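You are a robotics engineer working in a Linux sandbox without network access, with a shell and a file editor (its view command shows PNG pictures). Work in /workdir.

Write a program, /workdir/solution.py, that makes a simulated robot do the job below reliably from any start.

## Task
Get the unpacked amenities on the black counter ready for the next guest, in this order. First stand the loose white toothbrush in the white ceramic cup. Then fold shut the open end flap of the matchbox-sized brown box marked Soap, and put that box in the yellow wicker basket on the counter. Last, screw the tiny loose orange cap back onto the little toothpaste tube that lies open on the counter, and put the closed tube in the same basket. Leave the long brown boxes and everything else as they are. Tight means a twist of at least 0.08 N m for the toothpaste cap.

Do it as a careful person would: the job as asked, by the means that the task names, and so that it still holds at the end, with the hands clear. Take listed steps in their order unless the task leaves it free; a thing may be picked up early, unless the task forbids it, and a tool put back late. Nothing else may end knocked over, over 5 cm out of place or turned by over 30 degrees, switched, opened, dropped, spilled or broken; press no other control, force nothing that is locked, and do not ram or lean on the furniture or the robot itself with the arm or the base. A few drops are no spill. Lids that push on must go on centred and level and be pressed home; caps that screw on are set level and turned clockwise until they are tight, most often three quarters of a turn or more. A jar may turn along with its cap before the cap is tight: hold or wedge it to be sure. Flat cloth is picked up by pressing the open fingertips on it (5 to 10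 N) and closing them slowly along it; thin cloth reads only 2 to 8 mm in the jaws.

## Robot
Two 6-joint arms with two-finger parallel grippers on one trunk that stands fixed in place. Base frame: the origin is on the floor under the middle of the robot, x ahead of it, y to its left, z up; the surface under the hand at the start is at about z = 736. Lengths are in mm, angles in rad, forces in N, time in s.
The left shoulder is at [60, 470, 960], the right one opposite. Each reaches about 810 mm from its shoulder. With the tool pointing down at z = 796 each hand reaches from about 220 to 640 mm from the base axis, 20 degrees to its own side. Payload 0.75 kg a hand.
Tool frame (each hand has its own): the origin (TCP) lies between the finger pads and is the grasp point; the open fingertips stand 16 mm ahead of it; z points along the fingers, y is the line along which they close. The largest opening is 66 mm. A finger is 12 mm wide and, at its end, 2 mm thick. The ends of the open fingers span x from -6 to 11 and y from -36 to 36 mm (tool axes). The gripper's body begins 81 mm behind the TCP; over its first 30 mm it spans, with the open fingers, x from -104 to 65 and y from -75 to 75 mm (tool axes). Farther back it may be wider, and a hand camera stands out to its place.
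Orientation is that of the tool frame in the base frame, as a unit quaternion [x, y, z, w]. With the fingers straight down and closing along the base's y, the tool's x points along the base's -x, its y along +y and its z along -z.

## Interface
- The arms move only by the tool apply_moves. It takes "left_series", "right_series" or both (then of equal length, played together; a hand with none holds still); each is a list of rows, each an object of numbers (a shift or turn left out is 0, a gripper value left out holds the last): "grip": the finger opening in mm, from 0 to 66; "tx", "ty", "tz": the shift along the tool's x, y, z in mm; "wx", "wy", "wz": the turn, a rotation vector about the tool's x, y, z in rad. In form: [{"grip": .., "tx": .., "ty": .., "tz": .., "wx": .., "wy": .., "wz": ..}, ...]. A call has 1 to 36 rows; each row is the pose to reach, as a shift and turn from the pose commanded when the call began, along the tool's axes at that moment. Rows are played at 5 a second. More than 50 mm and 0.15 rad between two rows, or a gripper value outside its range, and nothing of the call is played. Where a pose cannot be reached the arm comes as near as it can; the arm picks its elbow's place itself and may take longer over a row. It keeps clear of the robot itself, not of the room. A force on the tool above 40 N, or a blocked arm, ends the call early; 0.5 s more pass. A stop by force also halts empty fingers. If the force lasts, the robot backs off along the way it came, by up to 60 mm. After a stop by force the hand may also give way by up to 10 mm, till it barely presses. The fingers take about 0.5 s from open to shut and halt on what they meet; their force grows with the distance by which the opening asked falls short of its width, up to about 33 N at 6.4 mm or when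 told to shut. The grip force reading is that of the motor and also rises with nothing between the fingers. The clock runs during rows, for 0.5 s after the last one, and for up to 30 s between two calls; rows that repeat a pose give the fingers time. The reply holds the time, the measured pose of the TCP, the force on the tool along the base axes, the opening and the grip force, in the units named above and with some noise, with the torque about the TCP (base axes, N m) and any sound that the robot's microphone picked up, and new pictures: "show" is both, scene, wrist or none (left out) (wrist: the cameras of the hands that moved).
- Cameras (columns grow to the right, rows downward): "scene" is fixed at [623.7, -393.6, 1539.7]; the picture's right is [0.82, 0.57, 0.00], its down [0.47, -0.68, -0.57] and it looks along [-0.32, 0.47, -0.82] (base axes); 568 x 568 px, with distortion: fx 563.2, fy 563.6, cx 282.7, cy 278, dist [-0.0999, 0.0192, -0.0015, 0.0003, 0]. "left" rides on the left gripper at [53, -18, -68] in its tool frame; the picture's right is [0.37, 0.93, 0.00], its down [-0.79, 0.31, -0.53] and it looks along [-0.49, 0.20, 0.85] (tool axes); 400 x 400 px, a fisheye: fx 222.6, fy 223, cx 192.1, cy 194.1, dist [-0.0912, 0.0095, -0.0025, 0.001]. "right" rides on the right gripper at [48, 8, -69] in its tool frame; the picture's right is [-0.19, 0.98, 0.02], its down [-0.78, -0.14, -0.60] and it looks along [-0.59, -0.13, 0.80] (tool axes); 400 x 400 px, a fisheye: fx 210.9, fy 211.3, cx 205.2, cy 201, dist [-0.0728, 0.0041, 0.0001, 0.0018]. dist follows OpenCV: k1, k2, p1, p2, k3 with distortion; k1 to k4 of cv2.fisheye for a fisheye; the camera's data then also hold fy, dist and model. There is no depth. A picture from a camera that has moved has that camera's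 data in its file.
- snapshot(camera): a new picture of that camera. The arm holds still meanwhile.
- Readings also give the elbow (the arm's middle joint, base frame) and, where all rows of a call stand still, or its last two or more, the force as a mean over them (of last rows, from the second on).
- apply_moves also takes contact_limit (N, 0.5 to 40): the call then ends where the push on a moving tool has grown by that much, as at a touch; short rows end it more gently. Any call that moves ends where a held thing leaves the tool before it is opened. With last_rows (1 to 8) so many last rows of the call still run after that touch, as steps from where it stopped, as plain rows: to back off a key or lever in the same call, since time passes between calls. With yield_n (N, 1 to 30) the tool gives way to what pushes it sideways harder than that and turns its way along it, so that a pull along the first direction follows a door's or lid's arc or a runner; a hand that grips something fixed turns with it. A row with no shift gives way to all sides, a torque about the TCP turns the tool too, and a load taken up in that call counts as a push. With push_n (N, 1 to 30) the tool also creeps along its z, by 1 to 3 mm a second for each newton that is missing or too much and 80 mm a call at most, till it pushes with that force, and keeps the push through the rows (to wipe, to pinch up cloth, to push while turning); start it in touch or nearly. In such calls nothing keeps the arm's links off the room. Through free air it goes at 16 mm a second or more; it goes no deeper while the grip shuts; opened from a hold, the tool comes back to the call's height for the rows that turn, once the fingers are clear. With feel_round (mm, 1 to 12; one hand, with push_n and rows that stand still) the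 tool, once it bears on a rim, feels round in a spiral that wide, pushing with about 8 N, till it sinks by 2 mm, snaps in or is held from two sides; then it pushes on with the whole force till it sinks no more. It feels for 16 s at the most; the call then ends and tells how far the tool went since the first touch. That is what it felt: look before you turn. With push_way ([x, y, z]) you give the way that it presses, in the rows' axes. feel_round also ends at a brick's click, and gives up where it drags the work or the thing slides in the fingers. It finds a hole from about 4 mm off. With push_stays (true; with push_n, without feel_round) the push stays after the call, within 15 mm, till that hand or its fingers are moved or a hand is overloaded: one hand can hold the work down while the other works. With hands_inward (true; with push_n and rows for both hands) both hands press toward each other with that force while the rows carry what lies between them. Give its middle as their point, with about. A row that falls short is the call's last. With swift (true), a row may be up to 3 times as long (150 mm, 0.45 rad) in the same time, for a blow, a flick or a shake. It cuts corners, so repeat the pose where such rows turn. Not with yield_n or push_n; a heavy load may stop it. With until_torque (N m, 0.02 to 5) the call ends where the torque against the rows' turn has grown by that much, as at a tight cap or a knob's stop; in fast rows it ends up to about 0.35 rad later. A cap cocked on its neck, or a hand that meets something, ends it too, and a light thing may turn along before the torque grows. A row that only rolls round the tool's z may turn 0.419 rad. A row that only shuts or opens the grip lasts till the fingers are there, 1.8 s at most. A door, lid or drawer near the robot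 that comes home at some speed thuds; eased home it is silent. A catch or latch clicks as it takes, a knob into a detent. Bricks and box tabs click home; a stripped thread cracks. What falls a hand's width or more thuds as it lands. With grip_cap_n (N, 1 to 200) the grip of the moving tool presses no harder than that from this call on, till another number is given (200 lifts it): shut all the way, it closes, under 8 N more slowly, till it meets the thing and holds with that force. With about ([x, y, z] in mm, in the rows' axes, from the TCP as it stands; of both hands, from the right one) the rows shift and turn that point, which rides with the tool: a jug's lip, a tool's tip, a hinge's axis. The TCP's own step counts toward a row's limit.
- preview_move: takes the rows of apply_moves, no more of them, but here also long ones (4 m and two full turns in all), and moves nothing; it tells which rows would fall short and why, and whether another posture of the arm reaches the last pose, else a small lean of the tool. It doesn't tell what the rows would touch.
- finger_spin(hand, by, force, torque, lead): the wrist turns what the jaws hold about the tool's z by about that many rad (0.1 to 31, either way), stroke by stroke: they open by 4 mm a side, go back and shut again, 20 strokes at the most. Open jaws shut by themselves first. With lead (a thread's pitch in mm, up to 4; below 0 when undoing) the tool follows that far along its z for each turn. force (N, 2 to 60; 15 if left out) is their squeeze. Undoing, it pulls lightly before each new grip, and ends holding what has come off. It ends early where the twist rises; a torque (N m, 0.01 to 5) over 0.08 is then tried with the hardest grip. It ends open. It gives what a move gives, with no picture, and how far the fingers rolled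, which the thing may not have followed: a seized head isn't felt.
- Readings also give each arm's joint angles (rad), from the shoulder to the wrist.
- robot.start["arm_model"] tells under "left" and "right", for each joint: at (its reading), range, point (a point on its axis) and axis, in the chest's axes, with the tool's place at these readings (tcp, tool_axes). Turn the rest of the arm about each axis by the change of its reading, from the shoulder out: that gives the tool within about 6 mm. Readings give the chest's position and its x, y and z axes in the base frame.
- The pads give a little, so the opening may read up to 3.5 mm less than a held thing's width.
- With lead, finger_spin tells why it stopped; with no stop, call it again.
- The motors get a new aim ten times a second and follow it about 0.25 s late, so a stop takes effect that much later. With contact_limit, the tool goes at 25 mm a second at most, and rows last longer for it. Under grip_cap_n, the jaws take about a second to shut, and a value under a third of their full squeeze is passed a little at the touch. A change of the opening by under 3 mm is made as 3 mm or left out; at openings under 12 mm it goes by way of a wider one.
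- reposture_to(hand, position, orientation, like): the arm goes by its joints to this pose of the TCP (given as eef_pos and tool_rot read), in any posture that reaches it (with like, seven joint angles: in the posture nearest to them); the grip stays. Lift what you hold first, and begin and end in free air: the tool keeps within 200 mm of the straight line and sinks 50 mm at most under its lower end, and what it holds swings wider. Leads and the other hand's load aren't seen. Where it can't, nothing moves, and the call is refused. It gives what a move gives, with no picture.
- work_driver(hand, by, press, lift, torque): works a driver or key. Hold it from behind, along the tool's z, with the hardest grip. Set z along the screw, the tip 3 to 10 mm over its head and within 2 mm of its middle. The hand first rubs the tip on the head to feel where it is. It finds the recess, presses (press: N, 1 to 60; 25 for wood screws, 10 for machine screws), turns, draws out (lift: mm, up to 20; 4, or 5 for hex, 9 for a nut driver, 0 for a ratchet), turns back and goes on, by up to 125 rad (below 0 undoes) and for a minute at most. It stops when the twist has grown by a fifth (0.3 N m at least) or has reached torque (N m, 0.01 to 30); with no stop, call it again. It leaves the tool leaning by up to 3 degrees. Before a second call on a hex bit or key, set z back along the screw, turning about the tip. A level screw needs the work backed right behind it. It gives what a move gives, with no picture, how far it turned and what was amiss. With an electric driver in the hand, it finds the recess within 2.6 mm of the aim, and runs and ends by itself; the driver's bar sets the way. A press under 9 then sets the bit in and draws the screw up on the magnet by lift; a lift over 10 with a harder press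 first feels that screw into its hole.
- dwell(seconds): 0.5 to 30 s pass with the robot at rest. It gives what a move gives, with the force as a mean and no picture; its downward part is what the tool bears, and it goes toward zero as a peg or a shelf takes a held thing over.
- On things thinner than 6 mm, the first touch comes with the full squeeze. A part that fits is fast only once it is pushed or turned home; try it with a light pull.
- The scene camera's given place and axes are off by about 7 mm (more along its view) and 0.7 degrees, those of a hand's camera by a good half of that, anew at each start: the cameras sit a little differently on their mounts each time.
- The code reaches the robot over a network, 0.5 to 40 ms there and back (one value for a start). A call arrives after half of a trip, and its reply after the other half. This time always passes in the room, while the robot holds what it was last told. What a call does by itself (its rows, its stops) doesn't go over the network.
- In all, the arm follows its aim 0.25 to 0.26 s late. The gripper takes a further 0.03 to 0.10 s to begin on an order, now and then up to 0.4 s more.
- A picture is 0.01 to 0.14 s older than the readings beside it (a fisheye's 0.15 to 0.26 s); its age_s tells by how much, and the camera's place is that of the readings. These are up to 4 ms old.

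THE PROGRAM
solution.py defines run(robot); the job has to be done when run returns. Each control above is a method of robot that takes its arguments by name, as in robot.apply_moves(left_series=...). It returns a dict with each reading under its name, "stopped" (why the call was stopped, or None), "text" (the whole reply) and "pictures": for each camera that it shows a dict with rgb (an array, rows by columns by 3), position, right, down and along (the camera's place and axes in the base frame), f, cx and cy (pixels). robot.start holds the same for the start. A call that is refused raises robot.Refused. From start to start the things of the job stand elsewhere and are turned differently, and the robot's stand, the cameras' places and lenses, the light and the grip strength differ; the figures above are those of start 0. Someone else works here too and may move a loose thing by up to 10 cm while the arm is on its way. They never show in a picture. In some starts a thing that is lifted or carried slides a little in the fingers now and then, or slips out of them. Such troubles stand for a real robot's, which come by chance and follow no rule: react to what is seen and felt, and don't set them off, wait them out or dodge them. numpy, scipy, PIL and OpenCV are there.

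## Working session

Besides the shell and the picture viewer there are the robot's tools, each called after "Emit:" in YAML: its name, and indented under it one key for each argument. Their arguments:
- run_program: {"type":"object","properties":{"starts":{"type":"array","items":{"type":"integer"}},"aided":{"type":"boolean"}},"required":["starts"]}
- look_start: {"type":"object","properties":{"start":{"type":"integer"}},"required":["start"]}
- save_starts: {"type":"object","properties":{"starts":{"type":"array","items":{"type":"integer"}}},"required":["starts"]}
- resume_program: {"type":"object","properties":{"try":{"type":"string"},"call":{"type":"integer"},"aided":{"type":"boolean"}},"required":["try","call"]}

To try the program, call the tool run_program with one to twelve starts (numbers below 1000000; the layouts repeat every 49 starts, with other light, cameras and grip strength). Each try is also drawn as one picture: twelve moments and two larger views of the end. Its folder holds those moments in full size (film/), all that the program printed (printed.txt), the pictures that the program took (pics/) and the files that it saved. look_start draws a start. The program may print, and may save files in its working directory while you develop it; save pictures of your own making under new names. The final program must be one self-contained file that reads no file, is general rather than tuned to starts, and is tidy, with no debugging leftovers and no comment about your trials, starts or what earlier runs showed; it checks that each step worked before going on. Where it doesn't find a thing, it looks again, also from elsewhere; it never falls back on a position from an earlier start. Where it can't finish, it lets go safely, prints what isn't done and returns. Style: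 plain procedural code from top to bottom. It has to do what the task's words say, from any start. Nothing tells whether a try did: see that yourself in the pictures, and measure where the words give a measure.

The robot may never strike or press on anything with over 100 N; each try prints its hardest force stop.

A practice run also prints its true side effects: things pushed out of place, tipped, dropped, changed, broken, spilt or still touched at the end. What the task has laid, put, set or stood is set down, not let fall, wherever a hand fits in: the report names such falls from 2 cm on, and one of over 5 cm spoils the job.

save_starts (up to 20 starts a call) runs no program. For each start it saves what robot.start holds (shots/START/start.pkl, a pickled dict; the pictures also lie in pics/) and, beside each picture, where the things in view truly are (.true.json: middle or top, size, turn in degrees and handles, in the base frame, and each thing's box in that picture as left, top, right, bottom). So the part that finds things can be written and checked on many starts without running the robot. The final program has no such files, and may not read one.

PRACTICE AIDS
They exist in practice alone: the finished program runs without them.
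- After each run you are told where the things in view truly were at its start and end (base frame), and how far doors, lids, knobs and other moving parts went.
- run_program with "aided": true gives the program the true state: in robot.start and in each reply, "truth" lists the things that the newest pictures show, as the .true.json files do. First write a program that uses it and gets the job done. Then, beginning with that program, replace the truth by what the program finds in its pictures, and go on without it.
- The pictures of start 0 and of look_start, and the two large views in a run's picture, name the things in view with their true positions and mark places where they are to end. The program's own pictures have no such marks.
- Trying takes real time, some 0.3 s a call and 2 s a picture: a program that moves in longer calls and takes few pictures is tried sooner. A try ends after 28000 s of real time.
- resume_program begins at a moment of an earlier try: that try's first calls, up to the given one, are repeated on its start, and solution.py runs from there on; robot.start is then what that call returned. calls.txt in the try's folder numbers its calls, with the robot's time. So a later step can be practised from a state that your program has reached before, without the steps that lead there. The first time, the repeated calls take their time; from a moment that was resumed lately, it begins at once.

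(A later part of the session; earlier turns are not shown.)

```bash
cd /workdir && sed -n 1100,1700p solution.py
```

```text
        views += last_views()
    return views


def find_again(name, views):
    """Looks for a thing round the place where it was last seen. Cup and basket are known by a part of their outline too."""
    pose = W["pose"].get(name)
    return pose is not None and (find(name, views, place_of(name)) or name in FLOOR and refine(name, [pose], views, (5, 2.5, 1.5)))


def lies_in_basket(name, views):
    return find_again("basket", views) and find_again(name, views) and floor_at(name, place_of(name)) > 0


def stands_in_cup(views):
    """Whether two views agree on a white stem that leans on the cup's rim and rises above it."""
    if not find_again("cup", views):
        return False
    stems = [np.outer(np.linspace(1.05, 1.5, 10), 29 * (heading(way) + heading(way + askew)) + EZ * rise)
             + EZ * FLOOR["cup"] - 29 * heading(way + askew)
             for way in np.radians(range(0, 360, 3)) for askew in np.linspace(-0.75, 0.75, 7) for rise in (89, 94, 99)]
    scores = []
    for view in views:
        image, level = balanced(view)
        white_lines = fine_lines(view) * ramp(image.min(2) / level, 1.5, 3) * view["clear"]
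        scores.append(np.sort(sample(white_lines, pixels(view, placed(W["pose"]["cup"], stems))), 1)[:, 2])
    return np.sort(scores, 0)[-2].max() > 1.9


def look_until(seen, words):
    """Looks from where the cameras are, then from other places, until a test on the pictures holds."""
    if not (seen(glance()) or any(seen(tour(stops)) for stops in SURVEYS)):
        raise Trouble("cannot see " + words)


def locate(name):
    look_until(lambda views: find_again(name, views) or find(name, views), "the " + name)


def take_stock(views):
    """Looks for all things that are not held. Returns the names of those that were found."""
    return [name for name in BODY if not holder(name) and find_again(name, views)]


def need(*names):
    """Makes sure of where these things are."""
    found = take_stock(glance())
    for name in names:
        if name not in found and not holder(name):
            locate(name)


# ------------------------------------------------------- taking and putting

SQUEEZE = {"brush": 200, "tube": 200, "cap": 200, "box": 6}
HELD_WIDTH = {"brush": (2, 14), "tube": (5, 20), "cap": (5, 14), "box": (30, 58)}


def holder(name):
    return next((hand for hand in HANDS if W["held"][hand] == name), None)


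def holds_it(hand):
    name = W["held"][hand]
    return name is not None and HELD_WIDTH[name][0] < opening(hand) < HELD_WIDTH[name][1]


def confirm_hold(hand):
    if not holds_it(hand):
        raise Trouble("the %s is not in the %s hand" % (W["held"][hand], hand))


def moved(name, before):
    """How far a thing's ends are from where they were at an earlier pose."""
    ends = middle_of(name) + np.outer((-30, 30), EZ)
    return np.linalg.norm(placed(before, ends) - placed(W["pose"][name], ends), axis=1).max()


def hover(name, plan, leeway):
    """Brings a hand over a thing as a plan says, anew if that thing has moved meanwhile. Returns the hand and the plan's aim."""
    for _ in range(4):
        hand, above, aim = plan()
        planned = W["pose"][name]
        make_way(hand)
        travel({hand: above})
        locate(name)
        if moved(name, planned) < leeway:
            if apart(tool(hand), above) > 30:
                travel({hand: above})
            return hand, aim
        take_stock(last_views())
    raise Trouble("the %s does not stay in its place" % name)


def hover_over(name, grasp_plan):
    """Brings the open hand over a thing. Returns the hand and the hold."""
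    def plan():
        _, hand, hold = grasp_plan()
        if hand is None:
            raise Trouble("no hand can get at the " + name)
        return hand, shifted(W["pose"][name] @ inverse(hold), EZ * 70), hold

    return hover(name, plan, 10)


def come_down(hand, name, hold, heights):
    """Lowers the hand to a thing in steps, and aims anew from pictures while the fingers do not hide it."""
    for height in heights:
        before = W["pose"][name]
        slide(hand, shifted(before @ inverse(hold), EZ * height), step=4 + height / 5,
              grip=OPEN[name] if height < 30 else None, show="wrist" if height > 15 else "none")
        views = nearest_views(last_views(), placed(before, corners_of(name)), 1)
        if views and not refine(name, [before], views, (3, 1.5, 1), 0.35 if name == "brush" else 0.45):
            if not find_again(name, glance()) or moved(name, before) > 10:
                raise Trouble("the %s is no longer under the hand" % name)


def lift(hand, name, hold):
    W["held"][hand], W["hold"][hand] = name, frame((inverse(tool(hand)) @ W["pose"][name])[:3, 3] * (1, 0, 1), hold[:3, :3])
    confirm_hold(hand)
    W["lifted"].add(name)
    slide(hand, shifted(tool(hand), EZ * 60))
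    confirm_hold(hand)


def take(name, plan):
    hand, hold = hover_over(name, plan)
    come_down(hand, name, hold, (40, 20, 9, 3, 0))
    set_grip(hand, 0, SQUEEZE[name])
    lift(hand, name, hold)


def put(name, places, vessel=None):
    """Sets a held thing down in the best of its places, after a last look at the cup or basket that takes it."""
    def plan():
        _, pose = plan_release(hand, name, W["hold"][hand], places(name))
        if pose is None:
            raise Trouble("the %s hand cannot set the %s down" % (hand, name))
        way = (pose @ W["hold"][hand])[:3, 2] * 120 if vessel == "cup" else EZ * 75
        return hand, shifted(pose, way), (pose, way)

    hand = holder(name)
    if vessel:
        _, (goal, up) = hover(vessel, plan, 4)
    else:
        _, above, (goal, up) = plan()
        travel({hand: above})
    slide(hand, shifted(goal, unit(up) * 12), step=10)
    slide(hand, goal, step=4)
    confirm_hold(hand)
    W["held"][hand], W["pose"][name] = None, goal @ W["hold"][hand]
    set_grip(hand, OPEN[name])
    back = goal @ frame(-70 * EZ) if vessel == "cup" else goal
    slide(hand, back, shifted(back, EZ * 70))


def carry(name, places, vessel=None):
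    if not holder(name):
        take(name, lambda: plan_grasp(name, places(name)))
    put(name, places, vessel)


def lay_ready(name, hand, hold):
    """Lays a thing on the counter where a hand can take it with a given hold."""
    poses, costs = on_counter(name)
    heights, points = relief(name), hand_points(OPEN[name])
    costs = np.array([easiest(hand, [pose @ inverse(hold)], cost, points, heights, 12)[0] for pose, cost in zip(poses, costs)])
    carry(name, lambda _: (poses, costs))


def stow(name, places, vessel):
    """Puts a thing in the cup or basket, by way of the counter and another hold where that is much easier."""
    hand, targets = holder(name), places(name)
    direct = (plan_release(hand, name, W["hold"][hand], targets) if hand else plan_grasp(name, targets))[0]
    if direct > 8:
        cost, hand, hold = min(((cost + plan_release(hand, name, hold, targets)[0], hand, hold)
                                for hand in HANDS for hold, cost in holds(name)), key=lambda option: option[0])
        if cost + 4 < min(direct, TOO_COSTLY):
            lay_ready(name, hand, hold)
    carry(name, places, vessel)
    park()


# Stages of folding: the wiping fingertip's place beyond and above the hinge, the other one's height over the box,
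# the width of the jaws, and how far the hand presses down.
WIPE = ((-1, 20, 11, 38, 0), (-1, 12, 3, 38, 0), (-1, 9, 0, 38, 2.5), (3, 8, 0, 42, 2.5), (7.5, 5, 0, 46, 2.5),
        (8, 1, 0, 46, 0.5), (7, -5, 1.5, 46, 0), (3.5, -10, 1.5, 46, 0))


def fold_flap():
    """Wipes the flap down with one finger, while the other keeps the box from sliding and tipping."""
    hand, hold = hover_over("box", lambda: plan_grasp("box"))
    come_down(hand, "box", hold, (50, 38))
    W["heard"] = ""
    for out, above, guard, width, press in WIPE:
        wiper = frame((-8 - above, 0, 25.5 + out), turn(EY * np.arcsin((guard - above) / width)))
        pose = shifted(W["pose"]["box"] @ wiper @ frame((-5, 0, -width / 2)) @ inverse(hold), -EZ * press)
        slide(hand, pose, step=3, grip=width, rest=3, free=guard > 2)
    away = shifted(pose, W["pose"]["box"][:3, 2] * 5)
    slide(hand, shifted(away, EZ * 3), shifted(away, EZ * 50), step=6, show="wrist")
    views, W["folded"] = last_views(), True
    if find_again("box", views):
        if flap_lines(W["pose"]["box"], views) > flap_lines(W["pose"]["box"], views, range(2, 90, 4)) + 0.3:
            W["folded"] = False
            raise Trouble("the flap still stands open")


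def latch_flap():
    """Squeezes the box end to end until the flap clicks home, and lifts it."""
    def plan():
        whole = plan_grasp("box", in_basket("box"))
        return whole if whole[0] < 10 else plan_grasp("box")

    hand, hold = hover_over("box", plan)
    come_down(hand, "box", hold, (40, 22, 9, 3, 0))
    for force in (5, 9, 14, 20):
        set_grip(hand, 0, force)
        if "click" in W["heard"]:
            set_grip(hand, 0, SQUEEZE["box"])
            W["shut"] = True
            return lift(hand, "box", hold)
    raise Trouble("the flap did not click shut")


# --------------------------------------------------------- closing the tube

ROLL_LIMIT = 2.85
HOME = -4.0
TIGHT = 0.08
WRIST_FRICTION = 0.12
FACE_TO_FACE = np.diag([-1.0, 1.0, -1.0])
CAP_HOLD = frame((2, 0, TIP + 2), FACE_TO_FACE)


def rolled(pose, angle):
    return pose @ frame(axes=turn(EZ * angle))


def neck():
    """The pose of the held tube's neck, in the right hand's reckoning."""
    return shifted(tool("left") @ W["hold"]["left"], -W["between"])


def cap_on_neck():
    """Where the right hand holds the cap's mouth, in the neck's axes."""
    return (inverse(neck()) @ tool("right") @ W["hold"]["right"])[:3, 3]


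def facing(tube, gap, roll=None):
    """The right hand's pose with the cap's mouth a gap before the neck: at a roll angle, or with its camera on top."""
    pose = tube @ frame(EZ * gap, FACE_TO_FACE)
    q = angles_for("right", pose @ frame(-EZ * TIP))
    if roll is not None and q is not None:
        pose = rolled(pose, roll - q[5])
    return pose @ frame(-W["hold"]["right"][:3, 3])


def meeting_place():
    """A pose for the tube, neck raised toward the right hand, at which both hands have room."""
    poses = np.array([frame((x, y, W["counter"] + height), turn(EZ * yaw) @ turn(EY * tilt)) for x, y, height, yaw, tilt in
                      itertools.product((350, 320, 290), (25, 0), (120, 150, 180), np.radians((-90, -80)), np.radians((55, 62)))])
    heights, points = relief(), hand_points(OPEN["cap"])
    rights = poses @ frame(EZ * 20, FACE_TO_FACE)
    costs = (np.max([crowding(rolled(rights, roll), points, heights) for roll in np.arange(0, 6.2, 0.4)], 0)
             + stretch("right", rights) + [cramp("right", pose) for pose in rights] + (poses[:, 2, 3] - W["counter"]) / 100)
    _, goal = plan_release("left", "tube", W["hold"]["left"], (poses, costs))
    if goal is None:
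        raise Trouble("the hands have no room to meet")
    return goal @ W["hold"]["left"]


def measure_pair(views, spread, reaches):
    """Fits the tube's place in the fingers, the cap's in the fingers or on the neck, and the offset between the hands.

    Returns how much of the cap's outline the last pictures show in that place."""
    cap_hand = holder("cap") or "left"

    def held(x):
        tube = W["hold"]["left"] @ nudged(frame(-23 * EZ), np.append(x[:5], 0)) @ frame(23 * EZ)
        in_fingers = nudged(W["hold"]["right"], np.array([*x[5:8], 0, x[8], 0]))
        return {"tube": tube, "cap": in_fingers if cap_hand == "right" else tube @ frame(EZ * (W["depth"] + x[7]))}

    def sight(view, name, hand):
        def body(x):
            size = 1 + (x[12] * (EX + EY) if name == "tube" else x[13])
            offset = (W["between"] + x[9:12]) * ((hand == "right") - (view["camera"] == "right"))
            return placed(shifted(view["hands"][hand][0] @ held(x)[name], offset), body_of(name) * size)

        return dict(view, clear=view["framed"]), SIGNAL[name](view), body

    sights = [sight(view, name, hand) for name, hand in (("tube", "left"), ("cap", cap_hand)) for view in views]
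    spreads = np.append(spread * np.array([1, 0.5, 2, 2, 4, 2, 0.3, 2, 2] + [1 if cap_hand == "right" else 0.01] * 3), (0.04, 0.04))
    x, support = fit_outlines(sights, 0 * spreads, spreads, reaches)
    x[8] = 0
    W["hold"] = {**W["hold"], cap_hand: held(x)["cap"], "left": held(x)["tube"]}
    W["between"] = W["between"] + x[9:12]
    W["depth"] = cap_on_neck()[2] if cap_hand == "right" else W["depth"] + x[7]
    return np.mean(support[-2:])


def look_round(name):
    """Close pictures of a thing from three sides."""
    middle, views = place_of(name), []
    hand = "left" if middle[1] > 0 else "right"
    poses = np.array([frame(middle + 15 * EZ, pointing_down(yaw, pitch, lean)) @ frame(-30 * EZ) for yaw, pitch, lean in
                      itertools.product(np.radians(range(0, 360, 20)), (-0.6, -0.3, 0, 0.3, 0.6), (-0.6, -0.3, 0, 0.3, 0.6))])
    toward_camera = unit(poses[:, :3] @ (50, 0, -68, 1) - middle)
    make_way(hand)
    for side in np.radians((180, 60, -60)):
        _, k = easiest(hand, poses, 15 * (1 - toward_camera @ unit(heading(side) + EZ)), hand_points(66), relief(name))
        if k is not None:
            travel({hand: poses[k]}, show="wrist")
            views += last_views()
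    return views


def plan_cap_grasp():
    return plan_grasp("cap", None, ["right"], holds("cap", [0]))


def ready_cap():
    """Brings the cap, a quarter turn at a time, to stand on its mouth where the right hand can take it from above."""
    for _ in range(8):
        need("cap")
        if judge_cap(look_round("cap")):
            if not W["tipped"] and plan_cap_grasp()[0] < 10:
                return
            places = W["tipped"] and on_counter("cap", (-20, 0, 20), 1)
            if places and plan_grasp("cap", places)[0] < 10:
                carry("cap", lambda _: places)
            else:
                hold, _ = min(holds("cap", [35 if W["tipped"] else 0]), key=lambda way: way[0][2, 2])
                lay_ready("cap", "right", hold)
        park()
    raise Trouble("the cap does not come to stand on its mouth")


def take_tube():
    """The left hand takes the tube with its neck toward the hand's camera."""
    def plan():
        return plan_grasp("tube", None, ["left"], ways)

    ways = [(hold, cost) for hold, cost in holds("tube") if hold[0, 2] > 0 and hold[2, 2] > 0.3]
    if plan()[0] > 5:
        lay_ready("tube", "left", ways[-1][0])
    take("tube", plan)


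def roll_to(angle):
    start = W["aim"]["right"]
    by = angle - angles("right")[5]
    check(play({"right": [rolled(start, part) for part in np.linspace(0, by, int(abs(by) / 0.25) + 2)[1:]]}))


def advance(shift, angle=0.0):
    """Shifts the right hand's aim in the neck's axes while it turns round the cap's axis."""
    start, pivot = W["aim"]["right"], frame(W["hold"]["right"][:3, 3])
    parts = np.linspace(0, 1, int(angle / 0.14) + 2)[1:]
    path = [shifted(rolled(start @ pivot, angle * part) @ inverse(pivot), neck()[:3, :3] @ shift * part) for part in parts]
    return play({"right": path + path[-1:]})


def bring_together():
    W["between"], place = np.zeros(3), meeting_place()
    travel({"right": facing(place, 60)})
    slide("left", place @ inverse(W["hold"]["left"]))


def line_up(rolls):
    """Measures cap and neck at some turns of the wrist, from so far that neither hides the other."""
    views = []
    for roll in rolls:
        slide("right", facing(neck(), 28, roll), step=5, free=W["depth"] > 3)
        views += glance("wrist")
        for hand in HANDS:
            confirm_hold(hand)
        measure_pair(views, *((3, (8, 5, 3, 2, 1)) if len(views) == 2 else (1, (3, 2, 1))))


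def push_on(aside):
    """Moves the cap onto the neck in small steps, steered by the readings, until it lags behind them."""
    expected = np.inf
    for _ in range(20):
        off = cap_on_neck() - aside
        if off[2] < -3 or off[2] > expected + 2:
            break
        step = 0.6 if 0 < off[2] < 3 else 1.0
        expected = (off[2] if off[2] > 1.8 else min(expected, off[2])) - step
        check(advance(-0.7 * np.clip(off, -2, 2) * (1, 1, 0) - EZ * step))


def seated():
    """Whether the left camera shows the cap over the neck, and both show that the tube has not swivelled away."""
    views = glance("wrist")
    measure_pair(views[:1], 0.3, (2, 1))
    measured, axis = dict(W), neck()[:3, 2]
    measure_pair(views, 1, (6, 3, 2, 1))
    if length(neck()[:3, 2] - axis) > 0.13:
        return False
    W.update(measured)
    return W["depth"] < -1 and length(cap_on_neck()[:2]) < 3


def seat_cap():
    """Slips the cap over the neck. Where it rests on the rim instead, it is tried a little to each side."""
    roll = angles("right")[5]
    for count in range(20):
        aside = np.sqrt(count) * heading(2.4 * count) * (0.4, 0.17, 0) - 0.3 * EX
        line_up(roll + np.array((0, -0.7, 0.4, 0) if count % 5 == 0 else (0,)))
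        for gap in (12, 5):
            slide("right", facing(neck() @ frame(aside), gap, roll), step=3)
        push_on(aside)
        if seated():
            return
    raise Trouble("the cap does not go on the neck")


def stroke():
    """Turns the cap as far as the wrist goes. Counts the signs that it is tight: a high twist, or pads that roll on it."""
    signs, seat = 0, (inverse(tool("right")) @ neck())[0, 3]
    while angles("right")[5] < ROLL_LIMIT and signs < 3:
        angle = min(0.4, ROLL_LIMIT + 0.05 - angles("right")[5])
        if advance(-EZ * 0.3 * angle * (W["depth"] > HOME), angle) or not holds_it("right"):
            break
        twist = -read_pose(W["reply"], "right")[:3, 2] @ W["reply"]["right_wrist_torque"]
        signs += int(twist > TIGHT + WRIST_FRICTION)
        if abs((inverse(tool("right")) @ neck())[0, 3] - seat) > 2.5:
            return min(signs + 1, 3)
    return signs


def regrip():
    W["hold"]["right"] = CAP_HOLD
    roll_to(-ROLL_LIMIT)
    for gap in (10, 4, 0):
        slide("right", facing(neck(), W["depth"] + gap, -ROLL_LIMIT), step=4)
    set_grip("right", 0)
    W["held"]["right"] = "cap"


def let_go_of_cap():
    """Takes the right hand off the cap, and looks whether that sits on the neck and how deep."""
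    W["held"]["right"] = None
    set_grip("right", OPEN["cap"])
    slide("right", facing(neck(), W["depth"] + 18, angles("right")[5]), step=4, rest=0, free=False)
    roll_to(angles_for("right", facing(neck(), 18))[5])
    confirm_hold("left")
    W["capped"] = measure_pair(glance("wrist"), 1, (4, 2, 1)) > 0.45
    if not W["capped"]:
        W["pose"]["cap"] = resting("cap", *neck()[:2, 3], 0)
        raise Trouble("the cap has come off the neck")


def screw_tight():
    """Turns the cap stroke by stroke, until it is down on the tube's shoulder and more than one stroke shows it tight."""
    total = 0
    for _ in range(10):
        if not holder("cap"):
            regrip()
        before, signs = W["depth"], stroke()
        let_go_of_cap()
        total = total + (signs or W["depth"] > before - 0.5) if W["depth"] < HOME * W["scale"] else 0
        if total > 3:
            return
    raise Trouble("the cap does not get tight")


# ------------------------------------------------------------------ the job

def begin(robot):
    start = robot.start
    W.clear()
    W.update(robot=robot, counter=736.0, heard="", scale=1.0, pose={}, hold={}, held=dict.fromkeys(HANDS), lifted=set(),
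             between=np.zeros(3), depth=0.0, folded=False, shut=False, capped=False, on_edge=False, tipped=0,
             clutter=np.zeros(MAP.shape[:2]), berth=np.zeros(MAP.shape[:2]),
             arm={hand: read_arm(start, hand) for hand in HANDS},
             aim={hand: read_pose(start, hand) for hand in HANDS},
             sag={hand: np.array([0, -6.5, 1.2, 0, -1.5, 0]) / 1000 for hand in HANDS},
             errors={"left": 0 * ARM_SPREAD, "right": 0 * ARM_SPREAD, "scene": 0 * SCENE_SPREAD})
    note(start)


def get_bearings():
    views = [make_view(W["robot"].start, camera) for camera in ("scene", *HANDS)] + tour(TOUR)
    survey = tour(SURVEYS[0])
    calibrate(views + survey)
    for name in BODY:
        find(name, survey)
    map_counter(W["views"])


def confirm_brush():
    look_until(stands_in_cup, "the brush standing in the cup")
    del W["pose"]["brush"]


def stand_brush():
    """Stands the brush in the cup, unless it has got there in an attempt that broke off."""
    if "brush" not in W["lifted"] or not attempt(confirm_brush):
        need("cup", "brush")
        stow("brush", in_cup, "cup")
        confirm_brush()


def shut_box():
    if not W["shut"]:
        need("basket", "box")
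        fold_flap()
        latch_flap()


def fill_basket(name):
    """Sets a thing down in the basket, also one that has fallen in, as long as a hand can get at it."""
    if not holder(name):
        need("basket", name)
    if holder(name) or plan_grasp(name)[1]:
        stow(name, in_basket, "basket")
    look_until(lambda views: lies_in_basket(name, views), "the %s in the basket" % name)


def close_tube():
    if not W["capped"]:
        ready_cap()
        park()
    need("tube")
    take_tube()
    travel({"left": shifted(meeting_place() @ inverse(W["hold"]["left"]), EY * 140)})
    if W["capped"]:
        W["hold"]["right"] = CAP_HOLD
        bring_together()
        let_go_of_cap()
    else:
        take("cap", plan_cap_grasp)
        bring_together()
        seat_cap()
        W["capped"] = True
        del W["pose"]["cap"]
    screw_tight()
    slide("right", facing(neck(), 60))
    park(["right"])


def withdraw(hand):
    """Takes a hand back and up from whatever it was at."""
    name = W["held"][hand]
    if not holds_it(hand) or name == "cap" and W["capped"]:
        if name in W["pose"]:
            W["pose"][name] = resting(name, *tool(hand)[:2, 3], 0)
        W["held"][hand] = None
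        set_grip(hand, min(66, opening(hand) + 16))
    if tool(hand)[2, 3] < W["counter"] + 220:
        back = tool(hand) @ frame(-25 * EZ)
        slide(hand, back, shifted(back, EZ * 50), free=False)


def lay_aside(hand):
    if W["held"][hand]:
        take_stock(glance())
        put(W["held"][hand], on_counter)
        park([hand])


def attempt(action, *arguments):
    """Tells whether an action went through."""
    try:
        action(*arguments)
    except (Trouble, W["robot"].Refused, LookupError, TypeError, ValueError, cv2.error) as trouble:
        print("Trouble:", trouble)
        return False
    return True


def clear_hands():
    """After a mishap, lays what the hands still hold on the counter and takes them out of the way."""
    for action in (withdraw, lambda hand: park([hand]), lay_aside):
        for hand in ("right", "left"):
            attempt(action, hand)


STEPS = (("finding the things", get_bearings), ("standing the toothbrush in the cup", stand_brush),
         ("shutting the soap box", shut_box), ("putting the soap box in the basket", fill_basket, "box"),
         ("screwing the cap on the tube", close_tube), ("putting the tube in the basket", fill_basket, "tube"))


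def run(robot):
    begin(robot)
    for number, (_, *step) in enumerate(STEPS):
        for _ in range(4):
            if attempt(*step):
                break
            clear_hands()
        else:
            print("Not done:", "; ".join(words for words, *_ in STEPS[number:]))
            return
    print("The toothbrush stands in the cup; the shut soap box and the closed tube lie in the basket.")
```

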